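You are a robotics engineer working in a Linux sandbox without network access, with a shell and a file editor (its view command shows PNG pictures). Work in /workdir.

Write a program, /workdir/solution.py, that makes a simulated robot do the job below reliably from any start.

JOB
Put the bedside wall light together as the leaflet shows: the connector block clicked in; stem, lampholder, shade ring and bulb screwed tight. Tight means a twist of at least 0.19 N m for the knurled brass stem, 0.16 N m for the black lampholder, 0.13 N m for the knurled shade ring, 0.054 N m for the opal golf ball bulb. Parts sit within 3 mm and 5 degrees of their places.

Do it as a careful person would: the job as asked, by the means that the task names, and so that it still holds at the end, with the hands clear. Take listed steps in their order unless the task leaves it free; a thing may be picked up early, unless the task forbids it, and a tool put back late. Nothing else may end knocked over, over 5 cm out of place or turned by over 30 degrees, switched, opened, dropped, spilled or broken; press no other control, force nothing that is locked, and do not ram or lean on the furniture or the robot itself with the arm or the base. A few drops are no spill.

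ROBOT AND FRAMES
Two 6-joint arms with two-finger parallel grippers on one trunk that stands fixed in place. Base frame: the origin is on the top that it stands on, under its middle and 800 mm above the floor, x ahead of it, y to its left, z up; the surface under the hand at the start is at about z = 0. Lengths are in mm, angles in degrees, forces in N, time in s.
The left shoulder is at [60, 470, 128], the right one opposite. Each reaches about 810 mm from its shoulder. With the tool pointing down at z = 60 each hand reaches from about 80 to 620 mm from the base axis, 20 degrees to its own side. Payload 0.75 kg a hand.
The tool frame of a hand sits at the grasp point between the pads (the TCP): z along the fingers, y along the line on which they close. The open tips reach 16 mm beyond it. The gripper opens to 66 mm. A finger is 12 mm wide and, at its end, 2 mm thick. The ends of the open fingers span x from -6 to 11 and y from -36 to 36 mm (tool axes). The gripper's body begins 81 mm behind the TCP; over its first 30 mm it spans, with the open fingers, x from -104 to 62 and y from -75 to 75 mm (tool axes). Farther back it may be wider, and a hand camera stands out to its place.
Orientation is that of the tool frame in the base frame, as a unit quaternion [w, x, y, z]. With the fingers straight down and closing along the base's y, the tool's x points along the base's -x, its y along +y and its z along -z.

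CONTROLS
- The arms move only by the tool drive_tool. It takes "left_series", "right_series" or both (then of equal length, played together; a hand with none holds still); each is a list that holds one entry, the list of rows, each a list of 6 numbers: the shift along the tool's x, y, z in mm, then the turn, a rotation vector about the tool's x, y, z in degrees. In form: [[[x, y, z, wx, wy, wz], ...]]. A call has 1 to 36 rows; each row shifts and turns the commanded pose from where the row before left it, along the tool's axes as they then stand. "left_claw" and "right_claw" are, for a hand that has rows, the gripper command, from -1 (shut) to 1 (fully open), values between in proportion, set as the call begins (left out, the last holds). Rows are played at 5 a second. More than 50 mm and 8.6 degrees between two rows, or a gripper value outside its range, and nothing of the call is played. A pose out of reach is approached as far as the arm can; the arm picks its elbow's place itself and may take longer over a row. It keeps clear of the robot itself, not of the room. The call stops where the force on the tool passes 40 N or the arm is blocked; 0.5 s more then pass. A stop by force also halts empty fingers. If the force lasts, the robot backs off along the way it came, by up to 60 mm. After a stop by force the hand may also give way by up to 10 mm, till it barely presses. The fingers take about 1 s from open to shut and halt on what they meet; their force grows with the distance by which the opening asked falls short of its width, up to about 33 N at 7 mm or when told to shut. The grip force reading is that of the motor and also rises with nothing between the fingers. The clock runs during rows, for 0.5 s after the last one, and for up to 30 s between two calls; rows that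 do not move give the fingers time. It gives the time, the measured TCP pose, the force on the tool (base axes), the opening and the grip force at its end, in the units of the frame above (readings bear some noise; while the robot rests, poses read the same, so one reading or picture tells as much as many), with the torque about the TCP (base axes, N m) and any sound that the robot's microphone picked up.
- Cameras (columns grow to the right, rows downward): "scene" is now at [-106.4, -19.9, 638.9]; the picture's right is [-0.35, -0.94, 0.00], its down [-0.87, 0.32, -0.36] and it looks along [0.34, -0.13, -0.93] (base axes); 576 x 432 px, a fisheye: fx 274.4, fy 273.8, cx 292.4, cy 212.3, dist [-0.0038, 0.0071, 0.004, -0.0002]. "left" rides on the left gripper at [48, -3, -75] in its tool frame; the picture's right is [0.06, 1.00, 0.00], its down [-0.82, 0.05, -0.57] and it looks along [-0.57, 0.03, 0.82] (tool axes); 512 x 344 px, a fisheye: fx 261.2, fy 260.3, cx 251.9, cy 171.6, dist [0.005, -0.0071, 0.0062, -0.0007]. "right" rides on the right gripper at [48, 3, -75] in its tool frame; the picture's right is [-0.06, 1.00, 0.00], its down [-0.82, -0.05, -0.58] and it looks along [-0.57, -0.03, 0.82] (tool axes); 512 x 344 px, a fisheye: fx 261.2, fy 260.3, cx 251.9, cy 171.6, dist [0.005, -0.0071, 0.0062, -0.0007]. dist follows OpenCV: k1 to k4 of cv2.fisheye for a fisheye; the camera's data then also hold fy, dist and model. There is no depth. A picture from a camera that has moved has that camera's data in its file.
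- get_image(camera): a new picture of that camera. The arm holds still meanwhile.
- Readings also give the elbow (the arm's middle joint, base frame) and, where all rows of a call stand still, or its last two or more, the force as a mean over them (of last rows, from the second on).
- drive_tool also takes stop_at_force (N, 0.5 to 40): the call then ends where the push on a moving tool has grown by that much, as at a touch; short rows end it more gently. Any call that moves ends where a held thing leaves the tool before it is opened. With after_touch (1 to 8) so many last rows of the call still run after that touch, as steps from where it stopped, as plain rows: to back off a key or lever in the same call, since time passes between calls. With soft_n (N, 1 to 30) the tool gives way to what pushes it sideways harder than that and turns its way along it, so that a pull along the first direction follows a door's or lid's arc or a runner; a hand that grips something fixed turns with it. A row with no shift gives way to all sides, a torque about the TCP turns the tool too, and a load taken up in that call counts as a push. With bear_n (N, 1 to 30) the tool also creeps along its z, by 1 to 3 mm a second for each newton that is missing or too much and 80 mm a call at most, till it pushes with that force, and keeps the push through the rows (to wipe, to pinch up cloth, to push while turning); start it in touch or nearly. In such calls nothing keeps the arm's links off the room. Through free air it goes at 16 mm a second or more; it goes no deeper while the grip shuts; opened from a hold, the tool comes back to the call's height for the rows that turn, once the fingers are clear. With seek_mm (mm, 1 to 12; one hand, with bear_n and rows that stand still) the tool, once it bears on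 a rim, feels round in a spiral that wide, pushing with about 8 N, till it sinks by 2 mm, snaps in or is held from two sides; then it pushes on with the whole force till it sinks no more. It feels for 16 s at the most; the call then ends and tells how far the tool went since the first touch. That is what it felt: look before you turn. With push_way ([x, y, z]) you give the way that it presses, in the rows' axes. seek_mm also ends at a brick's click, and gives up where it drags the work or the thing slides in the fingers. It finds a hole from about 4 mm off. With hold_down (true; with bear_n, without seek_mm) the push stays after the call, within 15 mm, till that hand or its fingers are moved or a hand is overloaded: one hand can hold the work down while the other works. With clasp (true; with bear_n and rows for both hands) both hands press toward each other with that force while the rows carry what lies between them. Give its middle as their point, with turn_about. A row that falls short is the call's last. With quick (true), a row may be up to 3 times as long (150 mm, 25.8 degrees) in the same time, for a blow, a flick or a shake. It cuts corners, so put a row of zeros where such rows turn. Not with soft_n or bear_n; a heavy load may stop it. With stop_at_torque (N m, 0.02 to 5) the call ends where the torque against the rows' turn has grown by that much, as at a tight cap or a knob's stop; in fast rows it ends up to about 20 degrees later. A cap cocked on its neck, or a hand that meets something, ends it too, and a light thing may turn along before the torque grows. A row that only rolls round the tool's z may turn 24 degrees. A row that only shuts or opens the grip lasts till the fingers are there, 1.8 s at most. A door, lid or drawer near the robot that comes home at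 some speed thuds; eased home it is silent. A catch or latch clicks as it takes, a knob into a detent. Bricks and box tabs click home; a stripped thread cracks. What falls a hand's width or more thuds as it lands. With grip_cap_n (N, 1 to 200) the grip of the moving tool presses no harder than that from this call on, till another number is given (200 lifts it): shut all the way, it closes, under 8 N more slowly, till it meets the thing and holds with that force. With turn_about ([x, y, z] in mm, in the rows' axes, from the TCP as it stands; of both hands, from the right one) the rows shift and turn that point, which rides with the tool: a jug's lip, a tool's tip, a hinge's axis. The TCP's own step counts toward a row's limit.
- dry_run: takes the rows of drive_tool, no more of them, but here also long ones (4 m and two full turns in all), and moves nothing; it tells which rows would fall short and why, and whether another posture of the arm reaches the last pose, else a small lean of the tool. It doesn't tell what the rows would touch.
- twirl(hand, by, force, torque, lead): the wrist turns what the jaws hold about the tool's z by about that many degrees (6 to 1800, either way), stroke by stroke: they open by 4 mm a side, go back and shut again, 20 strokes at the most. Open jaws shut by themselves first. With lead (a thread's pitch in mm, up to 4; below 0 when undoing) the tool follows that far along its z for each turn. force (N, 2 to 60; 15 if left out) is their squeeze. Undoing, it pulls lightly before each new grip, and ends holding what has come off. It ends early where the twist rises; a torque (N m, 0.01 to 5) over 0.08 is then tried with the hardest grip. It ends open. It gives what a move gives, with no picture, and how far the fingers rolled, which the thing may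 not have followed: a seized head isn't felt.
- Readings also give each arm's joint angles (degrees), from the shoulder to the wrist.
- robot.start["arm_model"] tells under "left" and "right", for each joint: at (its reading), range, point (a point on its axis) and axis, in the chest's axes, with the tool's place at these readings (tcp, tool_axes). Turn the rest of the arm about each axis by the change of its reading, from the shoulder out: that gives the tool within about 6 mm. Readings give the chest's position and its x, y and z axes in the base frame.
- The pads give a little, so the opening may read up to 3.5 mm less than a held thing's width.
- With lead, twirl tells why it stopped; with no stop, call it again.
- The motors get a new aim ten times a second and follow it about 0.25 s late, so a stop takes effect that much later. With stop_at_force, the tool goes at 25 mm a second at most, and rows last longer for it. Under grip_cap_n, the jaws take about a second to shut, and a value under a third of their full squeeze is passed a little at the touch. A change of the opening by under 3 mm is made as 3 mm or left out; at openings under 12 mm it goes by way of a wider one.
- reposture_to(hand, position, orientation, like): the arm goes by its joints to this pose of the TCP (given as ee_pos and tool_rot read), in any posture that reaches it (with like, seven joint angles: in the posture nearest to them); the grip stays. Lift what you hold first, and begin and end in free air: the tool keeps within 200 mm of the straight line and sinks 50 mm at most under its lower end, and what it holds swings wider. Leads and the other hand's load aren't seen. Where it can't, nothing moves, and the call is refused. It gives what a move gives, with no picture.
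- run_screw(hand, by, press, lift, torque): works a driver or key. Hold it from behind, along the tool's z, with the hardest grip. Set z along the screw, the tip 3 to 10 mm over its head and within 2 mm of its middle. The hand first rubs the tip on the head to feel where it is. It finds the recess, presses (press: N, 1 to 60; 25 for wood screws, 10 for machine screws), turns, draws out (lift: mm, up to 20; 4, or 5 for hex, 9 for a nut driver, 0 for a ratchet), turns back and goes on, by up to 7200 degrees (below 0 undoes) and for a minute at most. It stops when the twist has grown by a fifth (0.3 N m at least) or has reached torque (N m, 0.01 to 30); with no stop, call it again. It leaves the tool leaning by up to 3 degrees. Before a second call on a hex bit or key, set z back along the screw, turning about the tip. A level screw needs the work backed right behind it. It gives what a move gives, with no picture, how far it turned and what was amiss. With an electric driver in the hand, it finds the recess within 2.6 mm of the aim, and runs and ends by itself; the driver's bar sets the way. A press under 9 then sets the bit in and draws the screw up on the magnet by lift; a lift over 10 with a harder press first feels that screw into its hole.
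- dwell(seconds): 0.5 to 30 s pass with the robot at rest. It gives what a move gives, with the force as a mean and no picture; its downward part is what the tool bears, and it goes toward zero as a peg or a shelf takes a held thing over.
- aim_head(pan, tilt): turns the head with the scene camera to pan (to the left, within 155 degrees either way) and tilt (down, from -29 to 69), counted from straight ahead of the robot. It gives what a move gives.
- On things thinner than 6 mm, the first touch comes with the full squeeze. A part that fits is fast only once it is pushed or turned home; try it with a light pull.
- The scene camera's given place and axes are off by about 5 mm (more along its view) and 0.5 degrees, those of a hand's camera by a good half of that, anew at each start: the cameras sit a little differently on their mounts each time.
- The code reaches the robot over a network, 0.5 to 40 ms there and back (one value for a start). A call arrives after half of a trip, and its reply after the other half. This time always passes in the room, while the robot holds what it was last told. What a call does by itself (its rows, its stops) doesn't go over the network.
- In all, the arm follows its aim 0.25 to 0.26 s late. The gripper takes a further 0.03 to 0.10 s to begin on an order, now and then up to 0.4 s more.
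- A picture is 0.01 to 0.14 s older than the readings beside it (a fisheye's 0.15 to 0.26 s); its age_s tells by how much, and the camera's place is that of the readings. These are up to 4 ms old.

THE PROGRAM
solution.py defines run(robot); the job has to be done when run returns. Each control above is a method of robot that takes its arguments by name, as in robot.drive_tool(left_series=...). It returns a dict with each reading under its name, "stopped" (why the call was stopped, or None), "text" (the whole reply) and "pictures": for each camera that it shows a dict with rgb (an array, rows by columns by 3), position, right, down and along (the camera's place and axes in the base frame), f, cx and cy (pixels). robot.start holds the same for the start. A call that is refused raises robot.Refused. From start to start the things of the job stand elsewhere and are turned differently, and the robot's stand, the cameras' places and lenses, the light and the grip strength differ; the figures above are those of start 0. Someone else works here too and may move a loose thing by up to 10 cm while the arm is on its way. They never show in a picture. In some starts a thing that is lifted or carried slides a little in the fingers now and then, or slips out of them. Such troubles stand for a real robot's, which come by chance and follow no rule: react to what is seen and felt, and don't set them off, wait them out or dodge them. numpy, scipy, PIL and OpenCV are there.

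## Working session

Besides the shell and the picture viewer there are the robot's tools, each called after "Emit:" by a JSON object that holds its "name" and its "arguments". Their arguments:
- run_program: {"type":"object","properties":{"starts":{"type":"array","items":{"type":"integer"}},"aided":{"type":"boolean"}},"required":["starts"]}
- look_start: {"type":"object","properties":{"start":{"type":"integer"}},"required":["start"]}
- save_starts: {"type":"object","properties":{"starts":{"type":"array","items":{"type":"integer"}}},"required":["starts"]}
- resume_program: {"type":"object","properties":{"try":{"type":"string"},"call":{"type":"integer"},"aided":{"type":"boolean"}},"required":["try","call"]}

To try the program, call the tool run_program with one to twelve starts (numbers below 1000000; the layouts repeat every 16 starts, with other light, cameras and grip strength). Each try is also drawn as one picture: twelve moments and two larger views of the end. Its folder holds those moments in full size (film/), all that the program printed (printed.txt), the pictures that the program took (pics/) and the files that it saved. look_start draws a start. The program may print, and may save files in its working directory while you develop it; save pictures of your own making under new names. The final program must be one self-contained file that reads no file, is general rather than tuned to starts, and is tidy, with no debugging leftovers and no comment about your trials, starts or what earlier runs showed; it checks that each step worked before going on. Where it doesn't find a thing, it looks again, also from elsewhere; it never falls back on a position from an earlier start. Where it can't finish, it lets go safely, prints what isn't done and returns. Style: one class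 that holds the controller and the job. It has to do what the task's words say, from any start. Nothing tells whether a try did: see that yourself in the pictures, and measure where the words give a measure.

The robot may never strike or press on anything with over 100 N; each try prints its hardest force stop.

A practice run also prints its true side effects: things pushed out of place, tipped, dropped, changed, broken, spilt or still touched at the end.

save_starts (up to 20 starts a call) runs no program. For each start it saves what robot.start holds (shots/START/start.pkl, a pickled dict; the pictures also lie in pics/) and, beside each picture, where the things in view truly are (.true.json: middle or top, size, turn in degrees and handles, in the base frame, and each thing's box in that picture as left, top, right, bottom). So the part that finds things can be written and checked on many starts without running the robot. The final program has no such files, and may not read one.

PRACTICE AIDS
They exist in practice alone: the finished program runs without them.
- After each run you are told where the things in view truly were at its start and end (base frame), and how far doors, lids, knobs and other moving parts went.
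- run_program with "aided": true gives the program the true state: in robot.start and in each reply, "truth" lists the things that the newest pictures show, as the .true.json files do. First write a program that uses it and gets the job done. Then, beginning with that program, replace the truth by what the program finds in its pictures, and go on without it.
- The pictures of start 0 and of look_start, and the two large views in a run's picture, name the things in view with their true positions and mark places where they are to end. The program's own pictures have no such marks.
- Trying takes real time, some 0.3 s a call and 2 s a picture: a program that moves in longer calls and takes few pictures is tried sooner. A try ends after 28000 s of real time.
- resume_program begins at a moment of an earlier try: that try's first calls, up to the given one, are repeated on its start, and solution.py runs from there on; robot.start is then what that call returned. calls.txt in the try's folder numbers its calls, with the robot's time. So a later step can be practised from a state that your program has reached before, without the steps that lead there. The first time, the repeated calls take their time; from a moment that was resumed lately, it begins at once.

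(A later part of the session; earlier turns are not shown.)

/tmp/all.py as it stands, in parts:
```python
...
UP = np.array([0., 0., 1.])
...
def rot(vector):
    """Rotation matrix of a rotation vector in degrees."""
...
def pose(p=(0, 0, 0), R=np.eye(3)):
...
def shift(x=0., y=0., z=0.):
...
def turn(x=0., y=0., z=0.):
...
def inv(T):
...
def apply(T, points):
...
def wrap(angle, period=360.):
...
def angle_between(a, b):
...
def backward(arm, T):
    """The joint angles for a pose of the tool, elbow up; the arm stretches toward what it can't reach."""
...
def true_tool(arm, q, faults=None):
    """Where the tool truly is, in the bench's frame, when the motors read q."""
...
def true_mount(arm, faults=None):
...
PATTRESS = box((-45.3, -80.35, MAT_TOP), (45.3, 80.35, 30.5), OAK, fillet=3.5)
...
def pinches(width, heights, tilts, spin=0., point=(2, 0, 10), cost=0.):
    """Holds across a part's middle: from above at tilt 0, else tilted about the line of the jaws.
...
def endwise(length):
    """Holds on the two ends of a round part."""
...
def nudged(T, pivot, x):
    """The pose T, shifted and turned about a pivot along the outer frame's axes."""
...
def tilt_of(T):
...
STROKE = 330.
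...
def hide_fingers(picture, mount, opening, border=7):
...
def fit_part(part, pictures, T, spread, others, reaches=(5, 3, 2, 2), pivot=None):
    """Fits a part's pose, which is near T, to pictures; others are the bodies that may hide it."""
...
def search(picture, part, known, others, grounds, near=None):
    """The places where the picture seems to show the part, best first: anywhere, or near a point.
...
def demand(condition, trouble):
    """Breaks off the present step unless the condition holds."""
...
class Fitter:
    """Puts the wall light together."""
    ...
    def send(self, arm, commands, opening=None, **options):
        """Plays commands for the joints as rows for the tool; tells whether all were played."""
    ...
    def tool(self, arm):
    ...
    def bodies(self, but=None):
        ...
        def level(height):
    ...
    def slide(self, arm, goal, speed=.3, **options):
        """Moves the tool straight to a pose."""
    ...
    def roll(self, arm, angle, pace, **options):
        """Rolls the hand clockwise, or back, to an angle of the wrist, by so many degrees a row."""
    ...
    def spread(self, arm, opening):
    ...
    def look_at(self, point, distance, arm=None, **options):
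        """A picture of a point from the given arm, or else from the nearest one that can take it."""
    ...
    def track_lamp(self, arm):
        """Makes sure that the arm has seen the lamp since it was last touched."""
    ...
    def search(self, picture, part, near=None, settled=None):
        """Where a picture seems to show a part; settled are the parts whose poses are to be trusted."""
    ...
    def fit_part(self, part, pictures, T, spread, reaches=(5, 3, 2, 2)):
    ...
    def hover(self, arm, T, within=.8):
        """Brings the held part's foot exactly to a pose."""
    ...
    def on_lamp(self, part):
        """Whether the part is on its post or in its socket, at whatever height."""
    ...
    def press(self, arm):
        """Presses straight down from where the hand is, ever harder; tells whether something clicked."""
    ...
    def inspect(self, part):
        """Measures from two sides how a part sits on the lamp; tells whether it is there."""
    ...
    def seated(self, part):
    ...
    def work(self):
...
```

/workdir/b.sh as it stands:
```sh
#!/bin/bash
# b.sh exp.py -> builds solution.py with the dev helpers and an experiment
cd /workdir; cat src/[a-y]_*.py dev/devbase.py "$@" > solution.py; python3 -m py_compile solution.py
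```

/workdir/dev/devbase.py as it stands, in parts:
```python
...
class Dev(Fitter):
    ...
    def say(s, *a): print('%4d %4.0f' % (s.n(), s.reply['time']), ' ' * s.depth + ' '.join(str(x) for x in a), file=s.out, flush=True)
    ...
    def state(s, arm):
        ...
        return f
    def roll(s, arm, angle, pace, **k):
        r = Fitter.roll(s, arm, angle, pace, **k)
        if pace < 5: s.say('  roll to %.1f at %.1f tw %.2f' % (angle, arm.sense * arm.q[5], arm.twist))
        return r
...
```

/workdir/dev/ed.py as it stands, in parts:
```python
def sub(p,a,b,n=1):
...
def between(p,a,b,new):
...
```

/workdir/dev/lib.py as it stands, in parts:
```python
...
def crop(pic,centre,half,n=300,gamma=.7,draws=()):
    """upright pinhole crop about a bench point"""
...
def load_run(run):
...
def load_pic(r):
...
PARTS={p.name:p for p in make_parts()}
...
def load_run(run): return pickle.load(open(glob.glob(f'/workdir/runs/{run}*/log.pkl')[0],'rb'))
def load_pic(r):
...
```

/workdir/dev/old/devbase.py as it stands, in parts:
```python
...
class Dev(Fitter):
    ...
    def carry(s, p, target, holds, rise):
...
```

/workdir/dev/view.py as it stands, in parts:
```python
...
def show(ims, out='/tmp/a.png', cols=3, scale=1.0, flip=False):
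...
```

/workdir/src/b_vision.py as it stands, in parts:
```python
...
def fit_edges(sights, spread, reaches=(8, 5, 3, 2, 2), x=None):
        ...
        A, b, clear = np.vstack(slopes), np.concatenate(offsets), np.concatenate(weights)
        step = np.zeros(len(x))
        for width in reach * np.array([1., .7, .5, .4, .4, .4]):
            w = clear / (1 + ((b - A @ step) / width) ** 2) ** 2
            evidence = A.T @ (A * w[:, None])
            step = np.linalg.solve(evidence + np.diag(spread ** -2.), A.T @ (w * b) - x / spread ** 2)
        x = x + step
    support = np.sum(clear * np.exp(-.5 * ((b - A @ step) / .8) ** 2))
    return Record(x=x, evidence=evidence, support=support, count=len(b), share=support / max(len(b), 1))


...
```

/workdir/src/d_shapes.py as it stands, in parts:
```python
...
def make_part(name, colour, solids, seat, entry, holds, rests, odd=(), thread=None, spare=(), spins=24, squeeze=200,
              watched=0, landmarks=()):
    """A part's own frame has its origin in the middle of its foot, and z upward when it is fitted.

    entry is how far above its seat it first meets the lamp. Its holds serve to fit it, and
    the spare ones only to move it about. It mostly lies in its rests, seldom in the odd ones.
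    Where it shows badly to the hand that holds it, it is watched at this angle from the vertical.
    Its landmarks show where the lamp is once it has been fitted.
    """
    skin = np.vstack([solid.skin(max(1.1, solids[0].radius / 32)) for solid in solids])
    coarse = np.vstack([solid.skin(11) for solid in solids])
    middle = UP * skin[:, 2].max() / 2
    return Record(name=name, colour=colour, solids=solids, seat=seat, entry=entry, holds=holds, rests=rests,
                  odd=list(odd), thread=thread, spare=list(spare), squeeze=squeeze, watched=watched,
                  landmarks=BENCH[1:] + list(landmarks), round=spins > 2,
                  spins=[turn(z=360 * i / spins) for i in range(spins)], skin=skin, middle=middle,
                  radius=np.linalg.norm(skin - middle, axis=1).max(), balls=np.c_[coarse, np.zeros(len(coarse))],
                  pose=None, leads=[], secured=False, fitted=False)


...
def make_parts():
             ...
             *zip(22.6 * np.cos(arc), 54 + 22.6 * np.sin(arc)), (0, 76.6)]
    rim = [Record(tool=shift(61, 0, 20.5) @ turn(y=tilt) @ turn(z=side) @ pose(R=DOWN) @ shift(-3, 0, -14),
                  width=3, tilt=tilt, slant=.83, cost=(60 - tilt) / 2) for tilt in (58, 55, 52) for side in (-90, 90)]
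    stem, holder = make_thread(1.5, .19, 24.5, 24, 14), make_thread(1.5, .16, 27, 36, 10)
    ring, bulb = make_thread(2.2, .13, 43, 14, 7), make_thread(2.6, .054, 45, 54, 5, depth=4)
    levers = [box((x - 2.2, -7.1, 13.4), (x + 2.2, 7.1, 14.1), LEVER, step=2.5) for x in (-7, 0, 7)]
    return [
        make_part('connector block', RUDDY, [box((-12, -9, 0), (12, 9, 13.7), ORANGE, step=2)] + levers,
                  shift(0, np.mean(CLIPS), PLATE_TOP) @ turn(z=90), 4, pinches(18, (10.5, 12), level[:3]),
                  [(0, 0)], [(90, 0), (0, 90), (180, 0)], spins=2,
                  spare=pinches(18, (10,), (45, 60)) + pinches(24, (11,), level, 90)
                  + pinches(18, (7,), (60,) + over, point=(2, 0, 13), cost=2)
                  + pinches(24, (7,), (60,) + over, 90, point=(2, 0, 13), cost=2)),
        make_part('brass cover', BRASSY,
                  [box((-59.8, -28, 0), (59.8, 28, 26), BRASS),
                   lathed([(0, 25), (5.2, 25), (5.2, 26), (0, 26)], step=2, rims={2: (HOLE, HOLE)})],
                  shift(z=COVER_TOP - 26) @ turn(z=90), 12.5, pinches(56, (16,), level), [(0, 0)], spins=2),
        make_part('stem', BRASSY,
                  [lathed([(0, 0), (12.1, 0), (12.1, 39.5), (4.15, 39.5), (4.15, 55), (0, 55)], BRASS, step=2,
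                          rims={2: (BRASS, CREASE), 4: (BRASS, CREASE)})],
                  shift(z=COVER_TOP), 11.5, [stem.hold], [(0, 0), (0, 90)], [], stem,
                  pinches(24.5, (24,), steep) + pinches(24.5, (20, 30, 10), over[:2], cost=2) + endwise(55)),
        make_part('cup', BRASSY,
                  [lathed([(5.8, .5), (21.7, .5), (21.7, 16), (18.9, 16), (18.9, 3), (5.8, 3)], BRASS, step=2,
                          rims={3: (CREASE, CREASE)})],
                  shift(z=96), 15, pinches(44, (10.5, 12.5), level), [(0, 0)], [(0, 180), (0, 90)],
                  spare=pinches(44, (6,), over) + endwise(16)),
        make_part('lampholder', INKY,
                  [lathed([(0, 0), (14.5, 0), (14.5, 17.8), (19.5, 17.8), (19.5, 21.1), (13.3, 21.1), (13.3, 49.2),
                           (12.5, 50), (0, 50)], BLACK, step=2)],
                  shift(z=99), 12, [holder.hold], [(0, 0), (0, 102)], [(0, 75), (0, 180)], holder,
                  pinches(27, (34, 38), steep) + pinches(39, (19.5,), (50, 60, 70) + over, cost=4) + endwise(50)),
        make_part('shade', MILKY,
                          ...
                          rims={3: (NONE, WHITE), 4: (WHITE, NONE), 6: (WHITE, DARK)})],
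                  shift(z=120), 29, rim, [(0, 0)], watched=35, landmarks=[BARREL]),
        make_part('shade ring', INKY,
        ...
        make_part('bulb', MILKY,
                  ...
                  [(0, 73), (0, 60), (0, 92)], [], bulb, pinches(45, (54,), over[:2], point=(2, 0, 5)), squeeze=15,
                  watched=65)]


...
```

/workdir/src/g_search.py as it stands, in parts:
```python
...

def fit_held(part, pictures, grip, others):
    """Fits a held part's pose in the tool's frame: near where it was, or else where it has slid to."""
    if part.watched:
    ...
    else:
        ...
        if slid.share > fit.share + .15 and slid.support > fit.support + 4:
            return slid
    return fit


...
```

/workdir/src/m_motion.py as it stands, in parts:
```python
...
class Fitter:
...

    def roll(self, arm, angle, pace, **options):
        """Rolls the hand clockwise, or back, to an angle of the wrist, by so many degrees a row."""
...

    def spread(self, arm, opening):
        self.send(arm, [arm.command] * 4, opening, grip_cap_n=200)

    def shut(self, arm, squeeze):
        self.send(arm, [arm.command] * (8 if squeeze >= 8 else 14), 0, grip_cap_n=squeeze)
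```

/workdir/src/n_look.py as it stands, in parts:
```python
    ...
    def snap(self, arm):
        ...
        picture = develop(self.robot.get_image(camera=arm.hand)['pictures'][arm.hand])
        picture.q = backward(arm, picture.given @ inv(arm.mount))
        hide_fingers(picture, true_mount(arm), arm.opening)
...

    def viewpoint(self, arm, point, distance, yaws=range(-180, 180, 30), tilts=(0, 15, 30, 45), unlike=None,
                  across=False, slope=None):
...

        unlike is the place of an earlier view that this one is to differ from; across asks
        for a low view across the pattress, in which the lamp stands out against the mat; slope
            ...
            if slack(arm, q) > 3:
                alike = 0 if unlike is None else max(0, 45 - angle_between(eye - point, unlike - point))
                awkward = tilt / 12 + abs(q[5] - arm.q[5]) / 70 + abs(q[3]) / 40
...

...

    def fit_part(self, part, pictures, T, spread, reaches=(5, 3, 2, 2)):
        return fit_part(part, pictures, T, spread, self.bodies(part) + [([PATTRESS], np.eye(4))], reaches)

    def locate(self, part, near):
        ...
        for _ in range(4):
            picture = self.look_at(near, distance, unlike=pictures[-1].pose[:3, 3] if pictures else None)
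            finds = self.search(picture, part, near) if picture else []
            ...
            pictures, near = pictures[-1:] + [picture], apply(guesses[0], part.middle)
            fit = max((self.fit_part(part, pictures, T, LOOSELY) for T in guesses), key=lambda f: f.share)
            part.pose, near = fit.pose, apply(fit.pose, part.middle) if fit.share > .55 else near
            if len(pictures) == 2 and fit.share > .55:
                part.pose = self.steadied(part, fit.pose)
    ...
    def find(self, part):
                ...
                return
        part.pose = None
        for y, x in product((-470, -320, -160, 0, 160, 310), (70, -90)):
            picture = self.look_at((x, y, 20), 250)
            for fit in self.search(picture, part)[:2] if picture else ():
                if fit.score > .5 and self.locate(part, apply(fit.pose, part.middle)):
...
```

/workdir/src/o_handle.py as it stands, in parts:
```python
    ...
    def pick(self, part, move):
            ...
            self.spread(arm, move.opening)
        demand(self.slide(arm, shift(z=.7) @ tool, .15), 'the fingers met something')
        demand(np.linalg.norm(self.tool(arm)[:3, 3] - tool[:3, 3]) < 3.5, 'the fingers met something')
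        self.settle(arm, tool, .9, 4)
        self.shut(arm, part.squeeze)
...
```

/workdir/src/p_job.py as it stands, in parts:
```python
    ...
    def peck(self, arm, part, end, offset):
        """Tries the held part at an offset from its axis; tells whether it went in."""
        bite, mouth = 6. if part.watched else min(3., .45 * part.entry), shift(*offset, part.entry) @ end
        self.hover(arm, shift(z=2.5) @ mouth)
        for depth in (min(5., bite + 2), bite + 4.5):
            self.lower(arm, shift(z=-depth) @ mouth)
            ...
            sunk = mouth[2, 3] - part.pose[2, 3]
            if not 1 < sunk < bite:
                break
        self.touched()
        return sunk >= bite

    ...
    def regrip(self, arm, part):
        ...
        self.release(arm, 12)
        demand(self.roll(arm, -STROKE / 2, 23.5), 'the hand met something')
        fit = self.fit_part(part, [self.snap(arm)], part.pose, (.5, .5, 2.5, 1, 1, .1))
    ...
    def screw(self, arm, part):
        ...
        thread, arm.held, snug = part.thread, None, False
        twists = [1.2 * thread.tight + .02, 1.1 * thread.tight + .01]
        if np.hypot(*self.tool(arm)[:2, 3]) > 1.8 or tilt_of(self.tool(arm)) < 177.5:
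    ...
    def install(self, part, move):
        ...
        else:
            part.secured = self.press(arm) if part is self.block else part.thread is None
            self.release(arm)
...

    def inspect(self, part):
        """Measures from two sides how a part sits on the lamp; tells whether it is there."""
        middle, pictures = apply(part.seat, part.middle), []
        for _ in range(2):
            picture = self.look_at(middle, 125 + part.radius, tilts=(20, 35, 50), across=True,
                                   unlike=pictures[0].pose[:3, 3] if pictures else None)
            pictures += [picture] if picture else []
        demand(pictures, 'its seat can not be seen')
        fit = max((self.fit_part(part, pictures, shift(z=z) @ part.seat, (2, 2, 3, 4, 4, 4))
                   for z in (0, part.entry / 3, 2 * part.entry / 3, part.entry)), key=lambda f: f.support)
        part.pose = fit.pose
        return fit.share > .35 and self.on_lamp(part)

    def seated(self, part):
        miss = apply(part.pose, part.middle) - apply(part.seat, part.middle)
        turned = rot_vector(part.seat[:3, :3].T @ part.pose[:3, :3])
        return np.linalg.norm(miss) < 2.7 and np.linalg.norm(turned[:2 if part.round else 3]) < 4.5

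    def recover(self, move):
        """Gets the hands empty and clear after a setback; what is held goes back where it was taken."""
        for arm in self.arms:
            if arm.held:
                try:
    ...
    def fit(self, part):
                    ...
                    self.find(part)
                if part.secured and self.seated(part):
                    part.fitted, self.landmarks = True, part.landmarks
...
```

View /tmp/a.png

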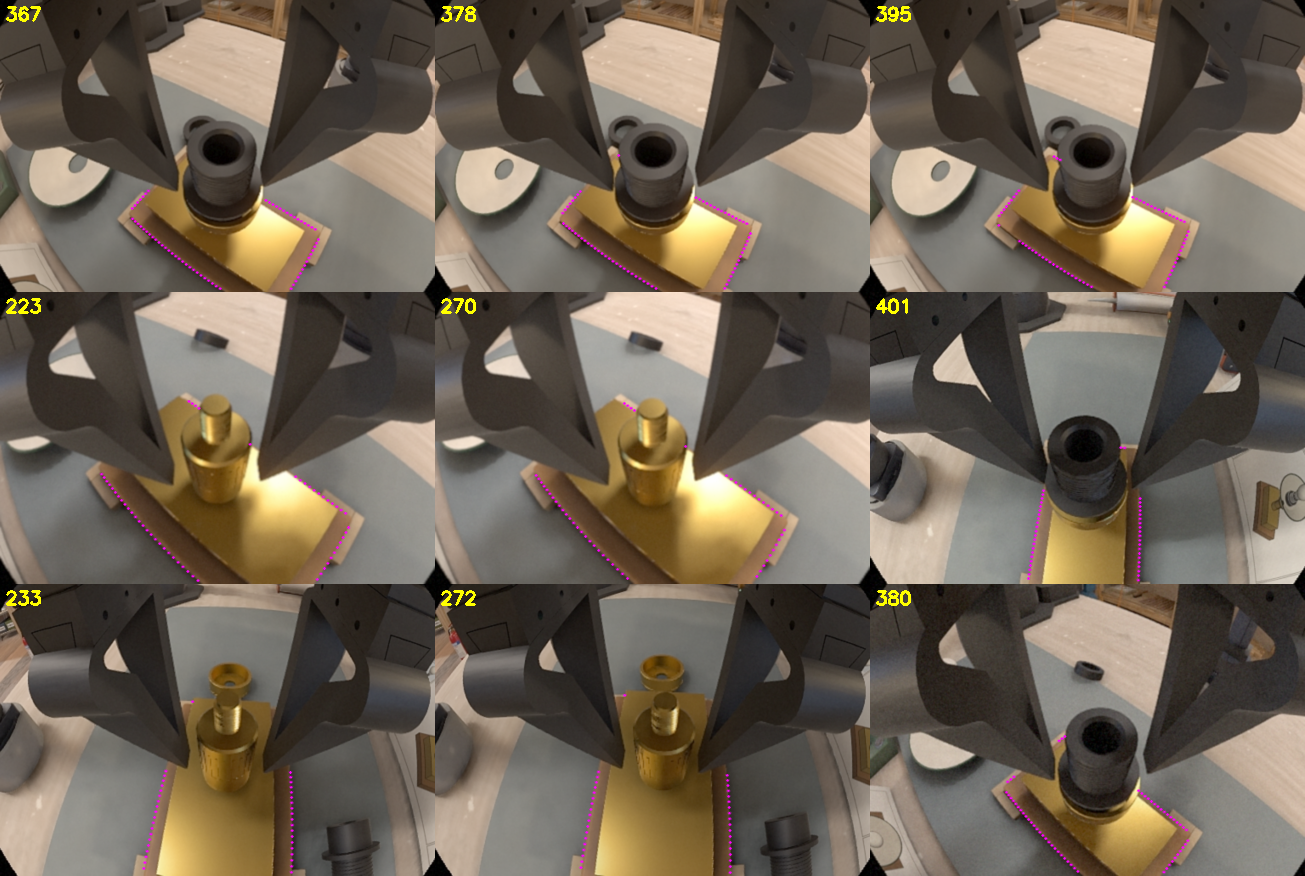

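```bash
cd /workdir; cat > dev/pecks.py <<'E'
import re,sys,glob
for f in sorted(glob.glob('/workdir/runs/%s*/log.txt'%sys.argv[1])):
    out=[]; on=False
    for l in open(f):
        m=re.search(r'> insert (\w)\w+ ([a-z ]+) <',l)
        if m: on=True; out.append('\n   %s %s:'%(m[1],m[2][-6:])); continue
        if '< insert' in l or 'XX' in l: on=False
        if on and '- hover' in l: out.append('|')
        m=re.search(r'- lower <\[\s*(\S+)\s+(\S+)\s+(\S+)\]',l)
        if on and m: out.append('%s,%s,%s'%m.groups())
    print(f.split('/')[-2],' '.join(out)[:1500])
E
python3 dev/pecks.py 026 | cut -c1-260
```

```text
026_start1 
   l  block: | 0.4,33.4,34.1 
   l  cover: | -0.6,0.9,35.3 
   r stem: | 0.2,1.1,67.1 | 0.1,0.6,65.0 0.6,0.9,64.6 | 0.7,0.0,66.1 1.0,0.5,64.6 | -0.0,1.4,64.5 0.1,1.6,64.5 | 0.2,0.4,66.3 0.7,0.9,64.6 | 0.5,1.0,65.0 1.2,1.3,64.5 | -0.4,-0.0,67.2 | 3.1,2.0,64.5 3.5,2.0,64.5 | 0.8,2.8,69.0 | -0.3,0.4,68.5 | 1.1,0.1,64.0 
   r cup: | -0.1,-0.3,107.4 
   r holder: | 0.0,-0.1,106.8 
   r shade: | 0.7,-0.3,144.8 0.6,0.1,139.5 
   r e ring: | 0.0,0.8,149.3 | 0.5,0.4,148.2 0.9,0.6,143.0 
   r bulb: | 0.6,0.0,144.1 -0.9,0.2,140.0
026_start13 
   l  block: | 0.4,34.2,34.4 0.9,34.1,34.3 
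   l  cover: | -1.7,0.2,37.3 
   l stem: | 0.3,0.1,64.4 
   l cup: | -0.6,0.8,106.5 
   l holder: | -0.5,-0.2,107.8 
   r shade: | -0.4,0.8,147.3 -0.7,0.8,141.4 
   l e ring: | -0.2,0.5,145.4 
   r bulb: | 0.4,-0.1,146.5 0.8,-0.2,140.9
026_start2 
   l  block: | -0.1,33.8,33.3 
   l  cover: | 0.7,0.7,38.0 
   r stem: | 0.2,0.2,64.1 
   r cup: | 0.4,0.5,110.0 | -0.0,0.7,110.0 | 0.9,0.2,107.3 
   r holder: | 0.5,-0.3,106.1 
   r shade: | -0.7,1.1,145.9 -0.2,0.2,139.5 
   r e ring: | 0.7,0.0,144.7 
   r bulb: | -0.8,0.9,143.2 0.5,1.0,140.7
026_start3 
   l  block: | 0.5,34.0,33.8 
   l  cover: | -0.2,0.5,37.7 
   l stem: | 0.2,0.2,63.1
026_start4 
   l  block: | -0.2,33.9,33.5 
   l  cover: | 0.9,-0.6,37.8 
   l stem: | 0.9,-0.2,64.7 0.2,0.1,61.0 
   r cup: | 0.5,-0.2,106.6 
   l holder: | 0.1,-0.5,107.7 
   r shade: | -1.2,0.5,144.1 -0.4,0.6,140.2 
   r e ring: | 0.1,0.4,148.4 | -0.4,-0.2,145.6 
   r bulb: | 0.1,0.2,148.0 -1.1,0.0,142.6
026_start5 
   l  block: | -0.8,34.4,34.2 
   l  cover: | 1.0,-0.5,39.9 1.2,0.2,36.7 
   l stem: | -0.2,-0.4,63.6 
   l cup: | 0.3,-0.2,105.3 
   l holder: | -0.2,0.1,106.5 
   r shade: | 0.7,0.5,149.6 | 1.0,1.6,150.2 | 1.7,1.9,149.1 | 1.4,0.9,149.0 | -0.5,0.8,149.1 | 0.9,1.3,148.9 | -0.9,-1.4,145.4 -0.8,-1.6,140.6 
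   l e ring: | -0.8,-0.2,145.1 
   r bulb: | 0.1,-0.0,145.9 0.6,0.3,140.9
026_start6 
   r  block: | 0.4,34.5,33.8 
   l  cover: | 1.4,-0.1,36.3 
   r stem: | -0.5,0.1,62.9 
   l cup: | 0.5,0.8,106.3 
   l holder: | -0.8,0.2,106.4 
   r shade: | 1.1,0.7,147.2 | 0.9,0.8,147.4 | 1.7,-1.0,146.1 1.3,0.0,139.9 
   r e ring: | 0.6,0.9,148.3 | 0.6,0.4,146.1 
   r bulb: | -0.9,-0.0,143.9 -0.4,-0.3,141.0
026_start7 
   r  block: | 0.4,34.2,34.5 0.4,34.6,34.5 | 1.0,34.8,34.9 1.3,34.9,34.7 | 1.5,35.2,37.1 | 0.5,34.8,34.7 0.5,34.7,34.5 | -0.2,33.7,34.7 0.5,34.4,34.3 | 0.7,35.7,34.5 0.8,35.9,34.4 | -0.7,32.9,34.6 -0.6,33.4,34.4 | 2.6,36.3,37.1 | -0.0,36.7,37.4 | -3.3,32.9,33.
   l  block: | -0.4,34.1,33.8 
   l  cover: | -0.0,0.1,37.9 
   l stem: | -0.3,0.8,62.2 
   l cup: | 0.1,0.1,106.2 
   r holder: | 0.0,1.0,107.7 
   r shade: | 0.4,0.0,143.8 -0.1,0.6,137.7 
   r e ring: | 0.6,-0.6,143.0 
   r bulb: | -0.2,-0.1,142.3
```

```bash
cd /workdir; cat > /tmp/t.py <<'E'
exec(open('dev/lib.py').read())
ims=[]; b=PARTS['stem']
for s in (3,1,2,4,5,6):
    D=load_run('026_start%d'%s); m=[n for n,c in D['marks'].items() if c['tag']=='inspect stem'][-1]
    for r in [r for r in D['pics'] if r.n>m and r.hand!='scene'][:2]:
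        p=load_pic(r); ims.append(crop(p,apply(b.seat,b.middle),45,300,.8,[(b.solids,b.seat)]))
show(ims,cols=4)
E
python3 /tmp/t.py; for s in 1 2 3 4 5 6 7 13; do grep -B4 "< inspect" runs/026_start$s/log.txt | awk '/ fit /{if($(NF-2)>m)m=$(NF-2)} /< inspect/{printf "%s ", m; m=0}'; echo; done
```

```text
0.90 0.82 0.62 0.70 0.60 0.97 0.76 0.61 0.78 
0.90 0.79 0.59 0.72 0.60 0.97 0.75 0.62 0.77 
0.86 0.65 0.34 
0.86 0.79 0.52 0.61 0.61 0.95 0.75 0.72 0.78 
0.86 0.83 0.57 0.65 0.61 0.95 0.71 0.61 0.66 
0.88 0.84 0.51 0.53 0.67 0.63 0.93 0.74 0.24 
0.92 0.90 0.80 0.66 0.77 0.64 0.95 0.77 0.74 0.76 
0.88 0.82 0.60 0.70 0.61 0.97 0.72 0.64 0.73 
```

View /tmp/a.png

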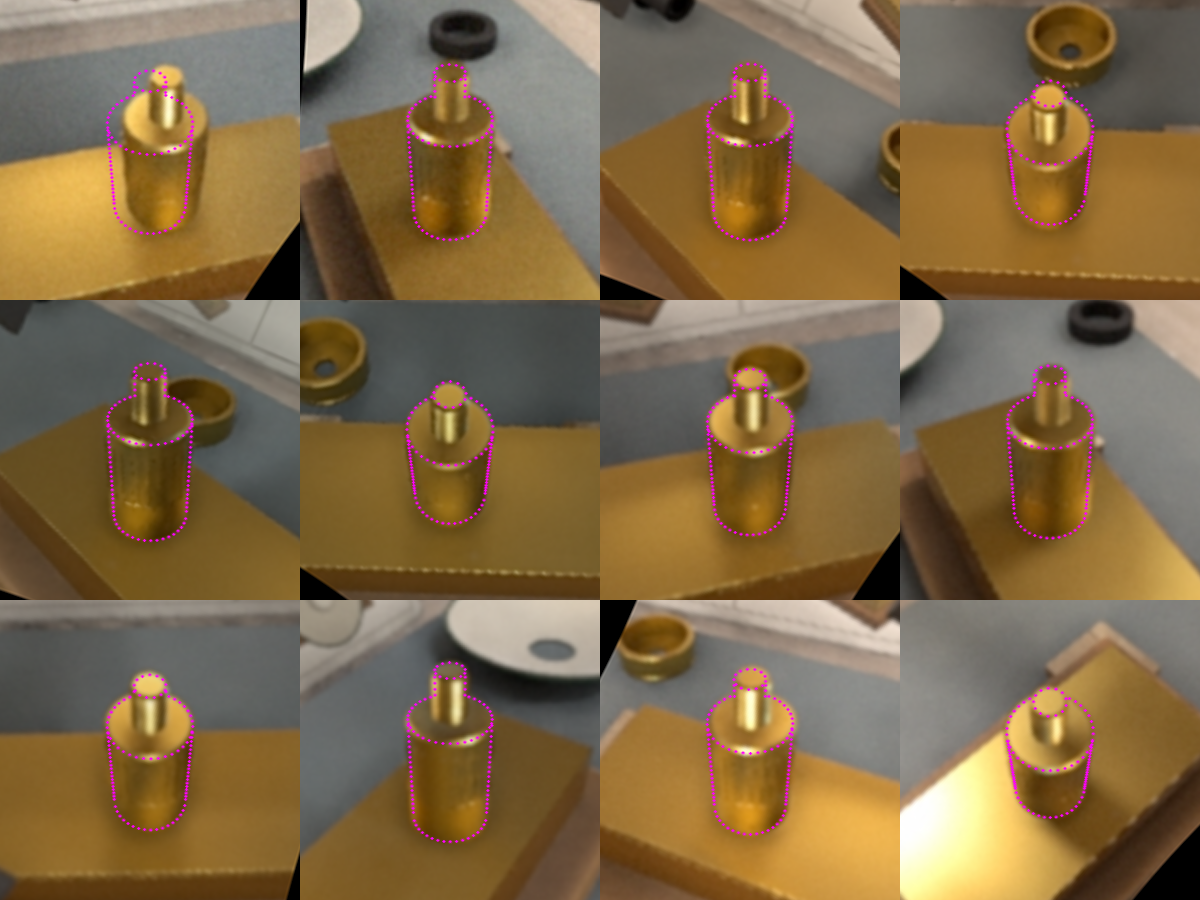

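```bash
cd /workdir; cat > /tmp/t.py <<'E'
exec(open('dev/lib.py').read())
b=PARTS['bulb']
def swung(T,far,step=22):
    out=[T]
    for a in np.arange(step,far+1,step):
        n=int(360*np.sin(np.radians(a))/step)+1
        out+=[T@shift(z=54)@turn(z=360*i/n)@turn(y=a)@turn(z=-360*i/n)@shift(z=-54) for i in range(n)]
    return out
def tru(r):
    t=r.truth; P=t['oak wall light pattress']; B=shift(*P['centre'][:2])@turn(z=wrap(P['yaw']+90,180)); x=t['opal golf ball bulb']; return apply(inv(B),x['centre']),x['tilt']
def rep(f,r):
    c,t=tru(r); return '%.2f/%d m%.0f e%s dt%.0f'%(f.share,f.count,f.support-.3*f.count,np.round(apply(f.pose,b.middle)-c,0),tilt_of(f.pose)-t)
for s in (6,1,2,4,5,7,13):
    D=load_run('026_start%d'%s); m=[n for n,c in D['marks'].items() if c['tag']=='find bulb'][0]; e=[n for n,c in D['marks'].items() if c['tag']=='inspect bulb'][0]
    R=[r for r in D['pics'] if m<r.n<e and r.hand!='scene']
    groups=[(R[:2],R[2].poses['bulb'],170)]
    for a,c in zip(R,R[1:]):
        if a.held=='bulb' and c.hand!=a.hand and c.n-a.n<=2 and len(groups)<3: groups.append(([a,c],a.poses['bulb'],45))
    for rs,T,far in groups:
        pics=[load_pic(r) for r in rs]
        if far<90: a=rs[0]; tool=a.poses['bulb']@inv(a.grip); hide_fingers(pics[1],inv(tool)@pics[1].pose,a.opening,4)
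        oth=[(PARTS[k].solids,X) for k,X in rs[0].poses.items() if X is not None and k!='bulb']; t0=time.time()
        fs=[fit_part(b,pics,X,(3,3,3,10,10,10),oth,(7,4,2),apply(X,(0,0,54))) for X in swung(T,far)]
        o=sorted(fs,key=lambda f:-(f.support-.3*f.count)); rival=[f for f in o if angle_between(f.pose[:3,2],o[0].pose[:3,2])>10]
        print(s,rs[0].n,len(fs),'%.1fs'%(time.time()-t0),'first',rep(fs[0],rs[1]),'| best',rep(o[0],rs[1]),'| rival',rep(rival[0],rs[1]))
E
python3 /tmp/t.py
```

```text
6 590 89 1.4s first 0.58/218 m60 e[-4.  2. -7.] dt-29 | best 0.83/211 m111 e[-4. -1.  1.] dt0 | rival 0.69/168 m66 e[-12.  21. -12.] dt-55
6 611 20 0.3s first 0.45/114 m17 e[-7.  3. -1.] dt-21 | best 0.78/117 m56 e[-1.  1.  0.] dt-2 | rival 0.60/112 m34 e[-6. -7.  4.] dt22
6 615 20 0.3s first 0.55/120 m29 e[-5.  4. -1.] dt-24 | best 0.75/114 m52 e[-0.  1.  0.] dt-1 | rival 0.57/118 m32 e[-7. -5.  2.] dt11
1 556 89 1.5s first 0.86/227 m128 e[ 3. -0.  0.] dt0 | best 0.87/227 m129 e[ 3. -0.  0.] dt0 | rival 0.68/222 m85 e[ 5. -0. -4.] dt-17
1 579 20 0.3s first 0.65/138 m48 e[0. 0. 2.] dt1 | best 0.65/138 m48 e[0. 0. 2.] dt1 | rival 0.43/147 m19 e[-4.  9.  6.] dt38
1 583 20 0.3s first 0.68/140 m53 e[ 0.  0. -0.] dt-0 | best 0.68/140 m53 e[ 0.  0. -0.] dt-0 | rival 0.41/149 m16 e[-5. 10.  5.] dt43
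2 513 89 1.5s first 0.86/217 m120 e[ 2. -0. -0.] dt0 | best 0.86/217 m120 e[ 2. -0. -0.] dt0 | rival 0.73/200 m85 e[-1. -7. -9.] dt-42
2 535 20 0.3s first 0.61/153 m47 e[-0. -2. -0.] dt0 | best 0.61/153 m47 e[-0. -2. -0.] dt0 | rival 0.47/151 m25 e[-6.  9.  5.] dt46
2 539 20 0.3s first 0.62/156 m50 e[-0. -0.  1.] dt-0 | best 0.62/156 m50 e[-0. -0.  1.] dt-0 | rival 0.39/146 m13 e[9. 1. 4.] dt38
4 442 89 1.5s first 0.89/224 m131 e[-11.  -6.  -0.] dt-1 | best 0.89/224 m131 e[-11.  -6.  -0.] dt-1 | rival 0.69/215 m85 e[-24.  13. -13.] dt-52
4 460 20 0.3s first 0.72/121 m50 e[-0.  0.  1.] dt-0 | best 0.72/121 m50 e[-0.  0.  1.] dt-0 | rival 0.55/122 m30 e[-2.  5.  1.] dt16
4 464 20 0.3s first 0.69/120 m47 e[-1.  0.  0.] dt1 | best 0.72/113 m47 e[-2.  4.  1.] dt11 | rival 0.69/120 m47 e[-1.  0.  0.] dt1
5 563 89 1.5s first 0.83/223 m119 e[-8. -2.  0.] dt0 | best 0.83/223 m119 e[-8. -2.  0.] dt0 | rival 0.74/188 m84 e[-9. 17. -9.] dt-44
5 584 20 0.3s first 0.57/139 m37 e[-1. -1.  0.] dt-2 | best 0.57/139 m37 e[-1. -1.  0.] dt-2 | rival 0.41/149 m16 e[-7.  9.  5.] dt39
5 588 20 0.3s first 0.64/143 m49 e[-1. -0.  2.] dt0 | best 0.64/143 m49 e[-1. -0.  2.] dt0 | rival 0.42/145 m18 e[ 9. -2.  6.] dt41
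7 565 89 1.5s first 0.83/220 m118 e[-5.  0. -0.] dt1 | best 0.83/220 m118 e[-5.  0. -0.] dt1 | rival 0.71/197 m81 e[-21.  -9.  -9.] dt-45
7 590 20 0.3s first 0.73/147 m63 e[-0. -0.  0.] dt1 | best 0.73/147 m63 e[-0. -0.  0.] dt1 | rival 0.69/120 m47 e[-5. 10.  5.] dt44
7 594 20 0.3s first 0.72/145 m62 e[-0. -1.  1.] dt-1 | best 0.72/145 m62 e[-0. -1.  1.] dt-1 | rival 0.65/120 m42 e[-4.  9.  5.] dt40
13 484 89 1.5s first 0.82/220 m115 e[-9. -2. -0.] dt1 | best 0.82/220 m115 e[-9. -2. -0.] dt1 | rival 0.72/200 m83 e[-21.  14.  -9.] dt-44
13 506 20 0.4s first 0.69/155 m61 e[-1. -1.  0.] dt0 | best 0.69/155 m61 e[-1. -1.  0.] dt0 | rival 0.45/152 m23 e[-4. -7.  2.] dt27
13 510 20 0.4s first 0.70/156 m63 e[-0. -1.  1.] dt-1 | best 0.70/156 m63 e[-0. -1.  1.] dt-1 | rival 0.45/166 m26 e[-6.  9.  6.] dt43
```

```bash
cd /workdir; grep -l "left the tool" runs/*/log.txt runs/*/printed.txt 2>/dev/null | while read f; do echo $f; grep -B2 -A1 "left the tool" $f | sed -E 's/ +/ /g' | cut -c1-170 | head -8; done | head -60; grep -h "slipped\|slid in" runs/*/printed.txt | sort | uniq -c
```

```text
runs/009_start0/log.txt
185 located stem [-0.05 0.85 -0.26 -0.69 1.17 0. ] 0.58
186 plan stem ('left', 0, np.float64(1.0)) 0.4s
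204 picked [ 0.06 -0.24 -0.11 0.41 -0.42 -0.03] 0.64 l [-97.8 57.3 72.42] part [-98.25 59.77 38.3 ] tilt 0.9 o 8.4 g 33 F [-0.5 -0.6 0.1] Mz -0.01 stops so far: 1, the ha
204 held [-1.44 0.28 -0.73 -0.58 -2.25 -0.01] 0.54 19 truth [-99. 60. 40.] 49.0 1 mine [-97.2 58.31 66.49]
runs/014_start0/log.txt
 327 610 > install lampholder move(left tilt 0 w 27 final True <[-105.8 148.3 12.8] t0.0 h-75> -> <[ 0.0 0.0 99.0] t0.0 h-75>)
 327 610 > insert left lampholder <[ 0.0 -0.0 99.0] t0.0 h93>
 328 610 !! stopped in row 9 (left hand): the held thing left the tool; the commanded pose is now the measured one | thud
 328 612 XX carry it slipped out of the fingers [l [-94.7 126.8 167.4] t1 r-22 o0.0 F[ 1.2 -0.9 0.8] tw-0.03]
runs/017_start0/log.txt
 208 406 - shut [l [ 0.4 0.2 90.7] t0 r-165 o23.9 F[ 1.7 -1.8 7.5] tw-0.01] 
 208 406 - regrip [l [ 0.4 0.2 90.7] t0 r-165 o23.9 F[ 1.7 -1.8 7.5] tw-0.01] stem: mine [ 0.0 0.0 83.5] t0.0 ERR [0.0 0.0 0.5] t0 y-169 
 210 407 !! stopped in row 22 (left hand): the held thing left the tool; the commanded pose is now the measured one | None
 210 414 - stroke stopped in row 22 (left hand): the held thing left the tool; the commanded pose [l [ 2.2 -1.8 89.4] t1 r151 o0.0 F[ 2.6 -6.0 0.5] tw0.00] 
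 211 416 - shut [l [ 2.3 -1.8 89.3] t1 r151 o0.0 F[ 2.8 -6.0 1.2] tw0.00] 
runs/017_start1/log.txt
 183 295 > install brass cover move(left tilt 15 w 56 final True <[-15.3 210.1 12.2] t0.0 h-90> -> <[ 0.0 0.0 30.0] t0.0 h90>)
 183 295 > insert left brass cover <[ 0.0 0.0 30.0] t0.0 h90>
 184 295 !! stopped in row 27 (left hand): the held thing left the tool; the commanded pose is now the measured one | None
 184 301 XX carry it slipped out of the fingers [l [ -0.9 93.9 118.7] t1 r-68 o0.0 F[-0.8 2.8 -1.0] tw-0.05]
--
 379 637 - shut [r [ 0.0 -0.5 90.6] t0 r-165 o23.9 F[-1.5 -3.3 1.4] tw0.01] 
 379 637 - regrip [r [ 0.0 -0.5 90.6] t0 r-165 o23.9 F[-1.5 -3.3 1.4] tw0.01] stem: mine [ 0.0 0.0 84.9] t0.0 ERR [ 0.0 -0.0 1.9] t0 y-129 
 381 638 !! stopped in row 15 (right hand): the held thing left the tool; the commanded pose is now the measured one | None
runs/017_start3/log.txt
 212 413 - shut [l [ 0.1 0.8 89.8] t0 r-165 o24.1 F[ 5.5 -12.3 -0.1] tw0.03] 
 212 413 - regrip [l [ 0.1 0.8 89.8] t0 r-165 o24.1 F[ 5.5 -12.3 -0.1] tw0.03] stem: mine [ 0.0 0.0 84.1] t0.0 ERR [0.0 0.0 1.1] t0 y106 
 214 414 !! stopped in row 16 (left hand): the held thing left the tool; the commanded pose is now the measured one | None
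 214 418 - stroke stopped in row 16 (left hand): the held thing left the tool; the commanded pose [l [13.5 8.4 89.0] t1 r50 o0.0 F[ 0.8 -5.0 1.2] tw0.00] 
 215 420 - shut [l [13.5 8.4 88.8] t1 r50 o0.0 F[ 1.7 -3.8 0.8] tw0.01] 
runs/017_start6/log.txt
 188 399 - regrip [l [ 0.1 0.3 90.4] t0 r-165 o24.2 F[-1.5 2.8 3.7] tw0.03] stem: mine [ 0.0 0.0 83.5] t0.0 ERR [ 0.0 0.0 -0.5] t0 y114 
 190 406 - stroke False [l [ 1.6 -3.2 90.8] t1 r165 o7.2 F[ 0.3 -4.2 2.1] tw0.06] 
 191 406 !! stopped in row 1 (left hand): the held thing left the tool; the commanded pose is now the measured one | None
 192 408 - release [l [ 1.2 -3.8 91.2] t1 r165 o36.0 F[-0.6 3.9 -0.1] tw-0.03] 
runs/021_start5/log.txt
 235 397 - confirm (<[-104.6 -103.4 23.0] t89.9 h90>,0.3) [l [-104.7 -60.3 52.9] t30 r-139 o65.5 F[-1.8 5.2 2.3] tw-0.03] stem: mine [-104.5 -75.9 23.1] t89.9 ERR [ 0.5 0
 238 404 - shut [l [-104.1 -73.7 30.3] t30 r-139 o23.8 F[-2.4 4.0 0.9] tw-0.01] 
 239 404 !! stopped in row 7 (left hand): the held thing left the tool; the commanded pose is now the measured one | None
 239 406 XX pick it slipped out of the fingers
runs/022_start0/log.txt
 658 1221 > install shade move(right tilt 58 w 3 final True <[101.4 -5.7 15.2] t6.7 h-91> -> <[ 0.0 0.0 120.0] t0.0 h-135>)
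 658 1221 > insert right shade <[ 0.0 0.0 120.0] t0.0 h-135>
 659 1221 !! stopped in row 7 (right hand): the held thing left the tool; the commanded pose is now the measured one | None
 659 1224 XX carry it slipped out of the fingers [r [104.3 -78.6 204.7] t65 r157 o0.0 F[-0.7 1.0 -0.1] tw0.06]
runs/025_start0/log.txt
 593 1219 < reach_thread right 
 593 1219 > screw right bulb
 594 1219 !! stopped in row 3 (right hand): the held thing left the tool; the commanded pose is now the measured one | None
 595 1229 - stroke False [r [ -0.6 -1.5 191.2] t0 r164 o41.9 F[-0.9 -1.4 0.4] tw0.01] 
      1 brass cover: it slipped out of the fingers
      1 bulb: it has slid in the fingers
      1 bulb: it slipped out of the fingers
      1 lampholder: it slipped out of the fingers
      1 shade: it slipped out of the fingers
      1 stem: it slipped out of the fingers
```

```bash
cd /workdir; cat dev/ed.py; cat > /tmp/e.py <<'E'
exec(open('dev/ed.py').read())
# roll / shut
between('m_motion','    def roll(self, arm, angle, pace, **options):','    def spread(', '''    def roll(self, arm, angle, pace, still=0, **options):
        """Rolls the hand clockwise, or back, to an angle of the wrist, by so many degrees a row."""
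        goal = np.r_[arm.command[:5], arm.sense * angle]
        rows = int(abs(goal[5] - arm.command[5]) / pace) + 1
        return self.send(arm, list(np.linspace(arm.command, goal, rows + 1)[1:]) + [goal] * still, **options)

''')
sub('m_motion','''        self.send(arm, [arm.command] * (8 if squeeze >= 8 else 14), 0, grip_cap_n=squeeze)
''','''        """Shuts the fingers, and waits till they press."""
        self.send(arm, [arm.command] * (8 if squeeze >= 8 else 12), 0, grip_cap_n=squeeze)
        for _ in range(4):
            if self.reply[arm.hand + '_grasp_force'] < .6 * min(squeeze, 20):
                self.send(arm, [arm.command] * 3)
''')
sub('p_job',"self.roll(arm, -STROKE / 2, 23.5)","self.roll(arm, -STROKE / 2, 23.5, still=3)")
# pick
sub('o_handle','''        demand(self.slide(arm, shift(z=.7) @ tool, .15), 'the fingers met something')
        demand(np.linalg.norm(self.tool(arm)[:3, 3] - tool[:3, 3]) < 3.5, 'the fingers met something')
''','''        for goal, within in ((shift(z=.7) @ tool, 6), (tool, 3)):
            demand(self.slide(arm, goal, .15), 'the fingers met something')
            demand(np.linalg.norm(self.tool(arm)[:3, 3] - tool[:3, 3]) < within, 'the fingers met something')
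''')
# bites
sub('d_shapes','''              watched=0, landmarks=()):''','''              bite=3, watched=0, ball=0, landmarks=()):''')
sub('d_shapes','''    entry is how far above its seat it first meets the lamp. Its holds serve to fit it, and
    the spare ones only to move it about. It mostly lies in its rests, seldom in the odd ones.
    Where it shows badly to the hand that holds it, it is watched at this angle from the vertical.
    Its landmarks show where the lamp is once it has been fitted.''','''    entry is how far above its seat it first meets the lamp; it has gone in once it sinks by its
    bite. Its holds serve to fit it, and the spare ones only to move it about. It mostly lies in
    its rests, seldom in the odd ones. Where it shows badly to the hand that holds it, it is
    watched at this angle from the vertical. Where most of it is a ball, ball is the height of
    that ball's middle. Its landmarks show where the lamp is once it has been fitted.''')
sub('d_shapes',"squeeze=squeeze, watched=watched,","squeeze=squeeze, bite=bite, watched=watched, ball=ball,")
sub('d_shapes',"turn(z=90), 4, pinches(18, (10.5, 12), level[:3]),\n                  [(0, 0)], [(90, 0), (0, 90), (180, 0)], spins=2,","turn(z=90), 5, pinches(18, (10.5, 12), level[:3]),\n                  [(0, 0)], [(90, 0), (0, 90), (180, 0)], spins=2, bite=1.5,")
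sub('d_shapes',"over[:2], cost=2) + endwise(55)),","over[:2], cost=2) + endwise(55), bite=2),")
sub('d_shapes',"+ over, cost=4) + endwise(50)),","+ over, cost=4) + endwise(50),\n                  bite=2),")
sub('d_shapes',"watched=35, landmarks","bite=6, watched=35, landmarks")
sub('d_shapes',"                  watched=65)]","                  bite=6, watched=65, ball=54)]")
sub('p_job','''        bite, mouth = 6. if part.watched else min(3., .45 * part.entry), shift(*offset, part.entry) @ end
        self.hover(arm, shift(z=2.5) @ mouth)
        for depth in (min(5., bite + 2), bite + 4.5):''','''        mouth = shift(*offset, part.entry) @ end
        self.hover(arm, shift(z=2.5) @ mouth)
        for depth in (min(5, part.bite + 3), part.bite + 4.5):''')
sub('p_job',"if not 1 < sunk < bite:","if not 1 < sunk < part.bite:")
sub('p_job',"return sunk >= bite","return sunk >= part.bite")
sub('p_job',"twists = [1.2 * thread.tight + .02, 1.1 * thread.tight + .01]","twists = [1.15 * thread.tight + .04, 1.1 * thread.tight + .02]")
# bulb direction
sub('b_vision',"    return Record(x=x, evidence=evidence, support=support, count=len(b), share=support / max(len(b), 1))","    return Record(x=x, evidence=evidence, support=support, count=len(b), share=support / max(len(b), 1),\n                  merit=support - .3 * len(b))")
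sub('g_search','''def fit_held(part, pictures, grip, others):''','''def reaimed(part, pictures, fit, others, widest):
    """A ball fits whichever way its part points, so other ways are tried, up to the widest angle from the fit's."""
    ball, fits = apply(fit.pose, part.ball * UP), []
    for angle in range(22, widest + 1, 22) if part.ball and len(pictures) > 1 else ():
        for way in np.linspace(0, 360, int(16.4 * np.sin(np.radians(angle))) + 1, False):
            T = nudged(fit.pose, ball, np.r_[0, 0, 0, fit.pose[:3, :3] @ rot((0, 0, way))[:, 0] * angle])
            fits.append(fit_part(part, pictures, T, (3, 3, 3, 10, 10, 10), others, (7, 4, 2, 2), ball))
    return max([fit] + fits, key=lambda f: f.merit + 8 * (f is fit))


def fit_held(part, pictures, grip, others):''')
sub('g_search','''            return slid
    return fit
''','''            fit = slid
    return reaimed(part, pictures, fit, others, 45)
''')
sub('n_look','''    def fit_part(self, part, pictures, T, spread, reaches=(5, 3, 2, 2)):
        return fit_part(part, pictures, T, spread, self.bodies(part) + [([PATTRESS], np.eye(4))], reaches)
''','''    def screens(self, part):
        return self.bodies(part) + [([PATTRESS], np.eye(4))]

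    def fit_part(self, part, pictures, T, spread, reaches=(5, 3, 2, 2)):
        return fit_part(part, pictures, T, spread, self.screens(part), reaches)
''')
sub('n_look','''key=lambda f: f.share)
            part.pose, near''','''key=lambda f: f.share)
            fit = reaimed(part, pictures, fit, self.screens(part), 180)
            part.pose, near''')
# inspect
sub('n_look',"        picture.q = backward(arm, picture.given @ inv(arm.mount))","        picture.arm, picture.q = arm, backward(arm, picture.given @ inv(arm.mount))")
between('p_job','    def inspect(self, part):','    def seated(', '''    def inspect(self, part):
        """Measures from two sides how a part sits on the lamp; tells whether it is there."""
        middle, pictures = apply(part.seat, part.middle), []
        for _ in range(4):
            picture = self.look_at(middle, 125 + part.radius, tilts=(20, 35, 50), across=True,
                                   unlike=[picture.pose[:3, 3] for picture in pictures])
            demand(picture, 'its seat can not be seen')
            if not picture.arm.sighted:
                self.track_lamp(picture.arm)
                picture.pose = true_tool(picture.arm, picture.q) @ true_mount(picture.arm)
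            pictures.append(picture)
            if len(pictures) > 1:
                fit = max((self.fit_part(part, pictures[-2:], shift(z=z) @ part.seat, (2, 2, 3, 4, 4, 4))
                           for z in np.linspace(0, part.entry, 4)), key=lambda f: f.merit)
                if not .25 < fit.share < .45:
                    break
        fit = reaimed(part, pictures[-2:], fit, self.screens(part), 45)
        if fit.share > .35:
            part.pose = fit.pose
        return fit.share > .35 and self.on_lamp(part)

''')
sub('n_look',"tilts=(0, 15, 30, 45), unlike=None,","tilts=(0, 15, 30, 45), unlike=(),")
sub('n_look',"unlike is the place of an earlier view that this one is to differ from;","unlike holds the places of earlier views that this one is to differ from;")
sub('n_look',"alike = 0 if unlike is None else max(0, 45 - angle_between(eye - point, unlike - point))","alike = sum(max(0, 45 - angle_between(eye - point, place - point)) for place in unlike)")
sub('n_look',"unlike=pictures[-1].pose[:3, 3] if pictures else None)","unlike=[picture.pose[:3, 3] for picture in pictures])")
E
python3 /tmp/e.py; ./b.sh; grep -n "unlike" src/*.py | cut -c1-170
```

```text
def sub(p,a,b,n=1):
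    p='/workdir/'+(p if '/' in p else 'src/'+p+'.py'); s=open(p).read(); assert s.count(a)==n,(p,a,s.count(a)); open(p,'w').write(s.replace(a,b))
def between(p,a,b,new):
    p='/workdir/'+(p if '/' in p else 'src/'+p+'.py'); s=open(p).read(); i=s.index(a); j=s.index(b,i+1) if b else len(s); open(p,'w').write(s[:i]+new+s[j:])
src/n_look.py:33:    def viewpoint(self, arm, point, distance, yaws=range(-180, 180, 30), tilts=(0, 15, 30, 45), unlike=(),
src/n_look.py:37:        unlike holds the places of earlier views that this one is to differ from; across asks
src/n_look.py:49:                alike = sum(max(0, 45 - angle_between(eye - point, place - point)) for place in unlike)
src/n_look.py:157:            picture = self.look_at(near, distance, unlike=[picture.pose[:3, 3] for picture in pictures])
src/p_job.py:163:                                   unlike=[picture.pose[:3, 3] for picture in pictures])
```

```bash
cd /workdir; cat > /tmp/e.py <<'E'
exec(open('dev/ed.py').read())
sub('n_look','''        part.pose = None
        for y, x in product''','''        part.pose = None
        if self.inspect(part):
            return
        for y, x in product''')
sub('p_job','''                if part.secured and self.seated(part):''','''                if self.seated(part) and (part.secured or not part.thread and part is not self.block):''')
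sub('p_job',"part.secured = self.press(arm) if part is self.block else part.thread is None","part.secured = part is self.block and self.press(arm)")
sub('p_job','''        if fit.share > .35:
            part.pose = fit.pose
        return fit.share > .35 and self.on_lamp(part)''','''        if fit.share > .4:
            part.pose = fit.pose
        return fit.share > .4 and self.on_lamp(part)''')
sub('p_job',"if not .25 < fit.share < .45:","if not .25 < fit.share < .5:")
sub('dev/devbase.py',"    def roll(s, arm, angle, pace, **k):\n        r = Fitter.roll(s, arm, angle, pace, **k)","    def roll(s, arm, angle, pace, **k):\n        r = Fitter.roll(s, arm, angle, pace, **k)")
E
python3 /tmp/e.py; cat > dev/x_drop.py <<'E'

import random
DROP = None
def main(d):
    rng = random.Random(int(1000 * sum(d.arms[0].command) + d.spy.start['pictures']['scene']['f'] * 1000)); todo = {p.name for p in d.parts if DROP is None or p.name in DROP}; send = d.send; carry = d.carry; state = {}
    def carry2(arm, T):
        state['on'] = arm.held.name in todo; state['part'] = arm.held.name
        try: carry(arm, T)
        finally: state['on'] = False
    def send2(arm, commands, *a, **k):
        if state.get('on') and arm.held and len(commands) > 3:
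            state['on'] = False; todo.discard(state['part']); cut = rng.randrange(1, len(commands))
            send(arm, commands[:cut]); d.say('DROP', state['part'], 'row', cut, 'of', len(commands), d.state(arm))
            send(arm, [arm.command] * 4, min(66, arm.width + (50 if arm.held is d.shade else 14)), grip_cap_n=200)
            send(arm, [arm.command] * 6, 0); return False
        return send(arm, commands, *a, **k)
    d.send, d.carry = send2, carry2
    fit = d.fit
    def fit2(part): d.fails = 4; fit(part)
    d.fit = fit2
    d.work()
E
./b.sh dev/x_drop.py
```

```text
(no output)
```

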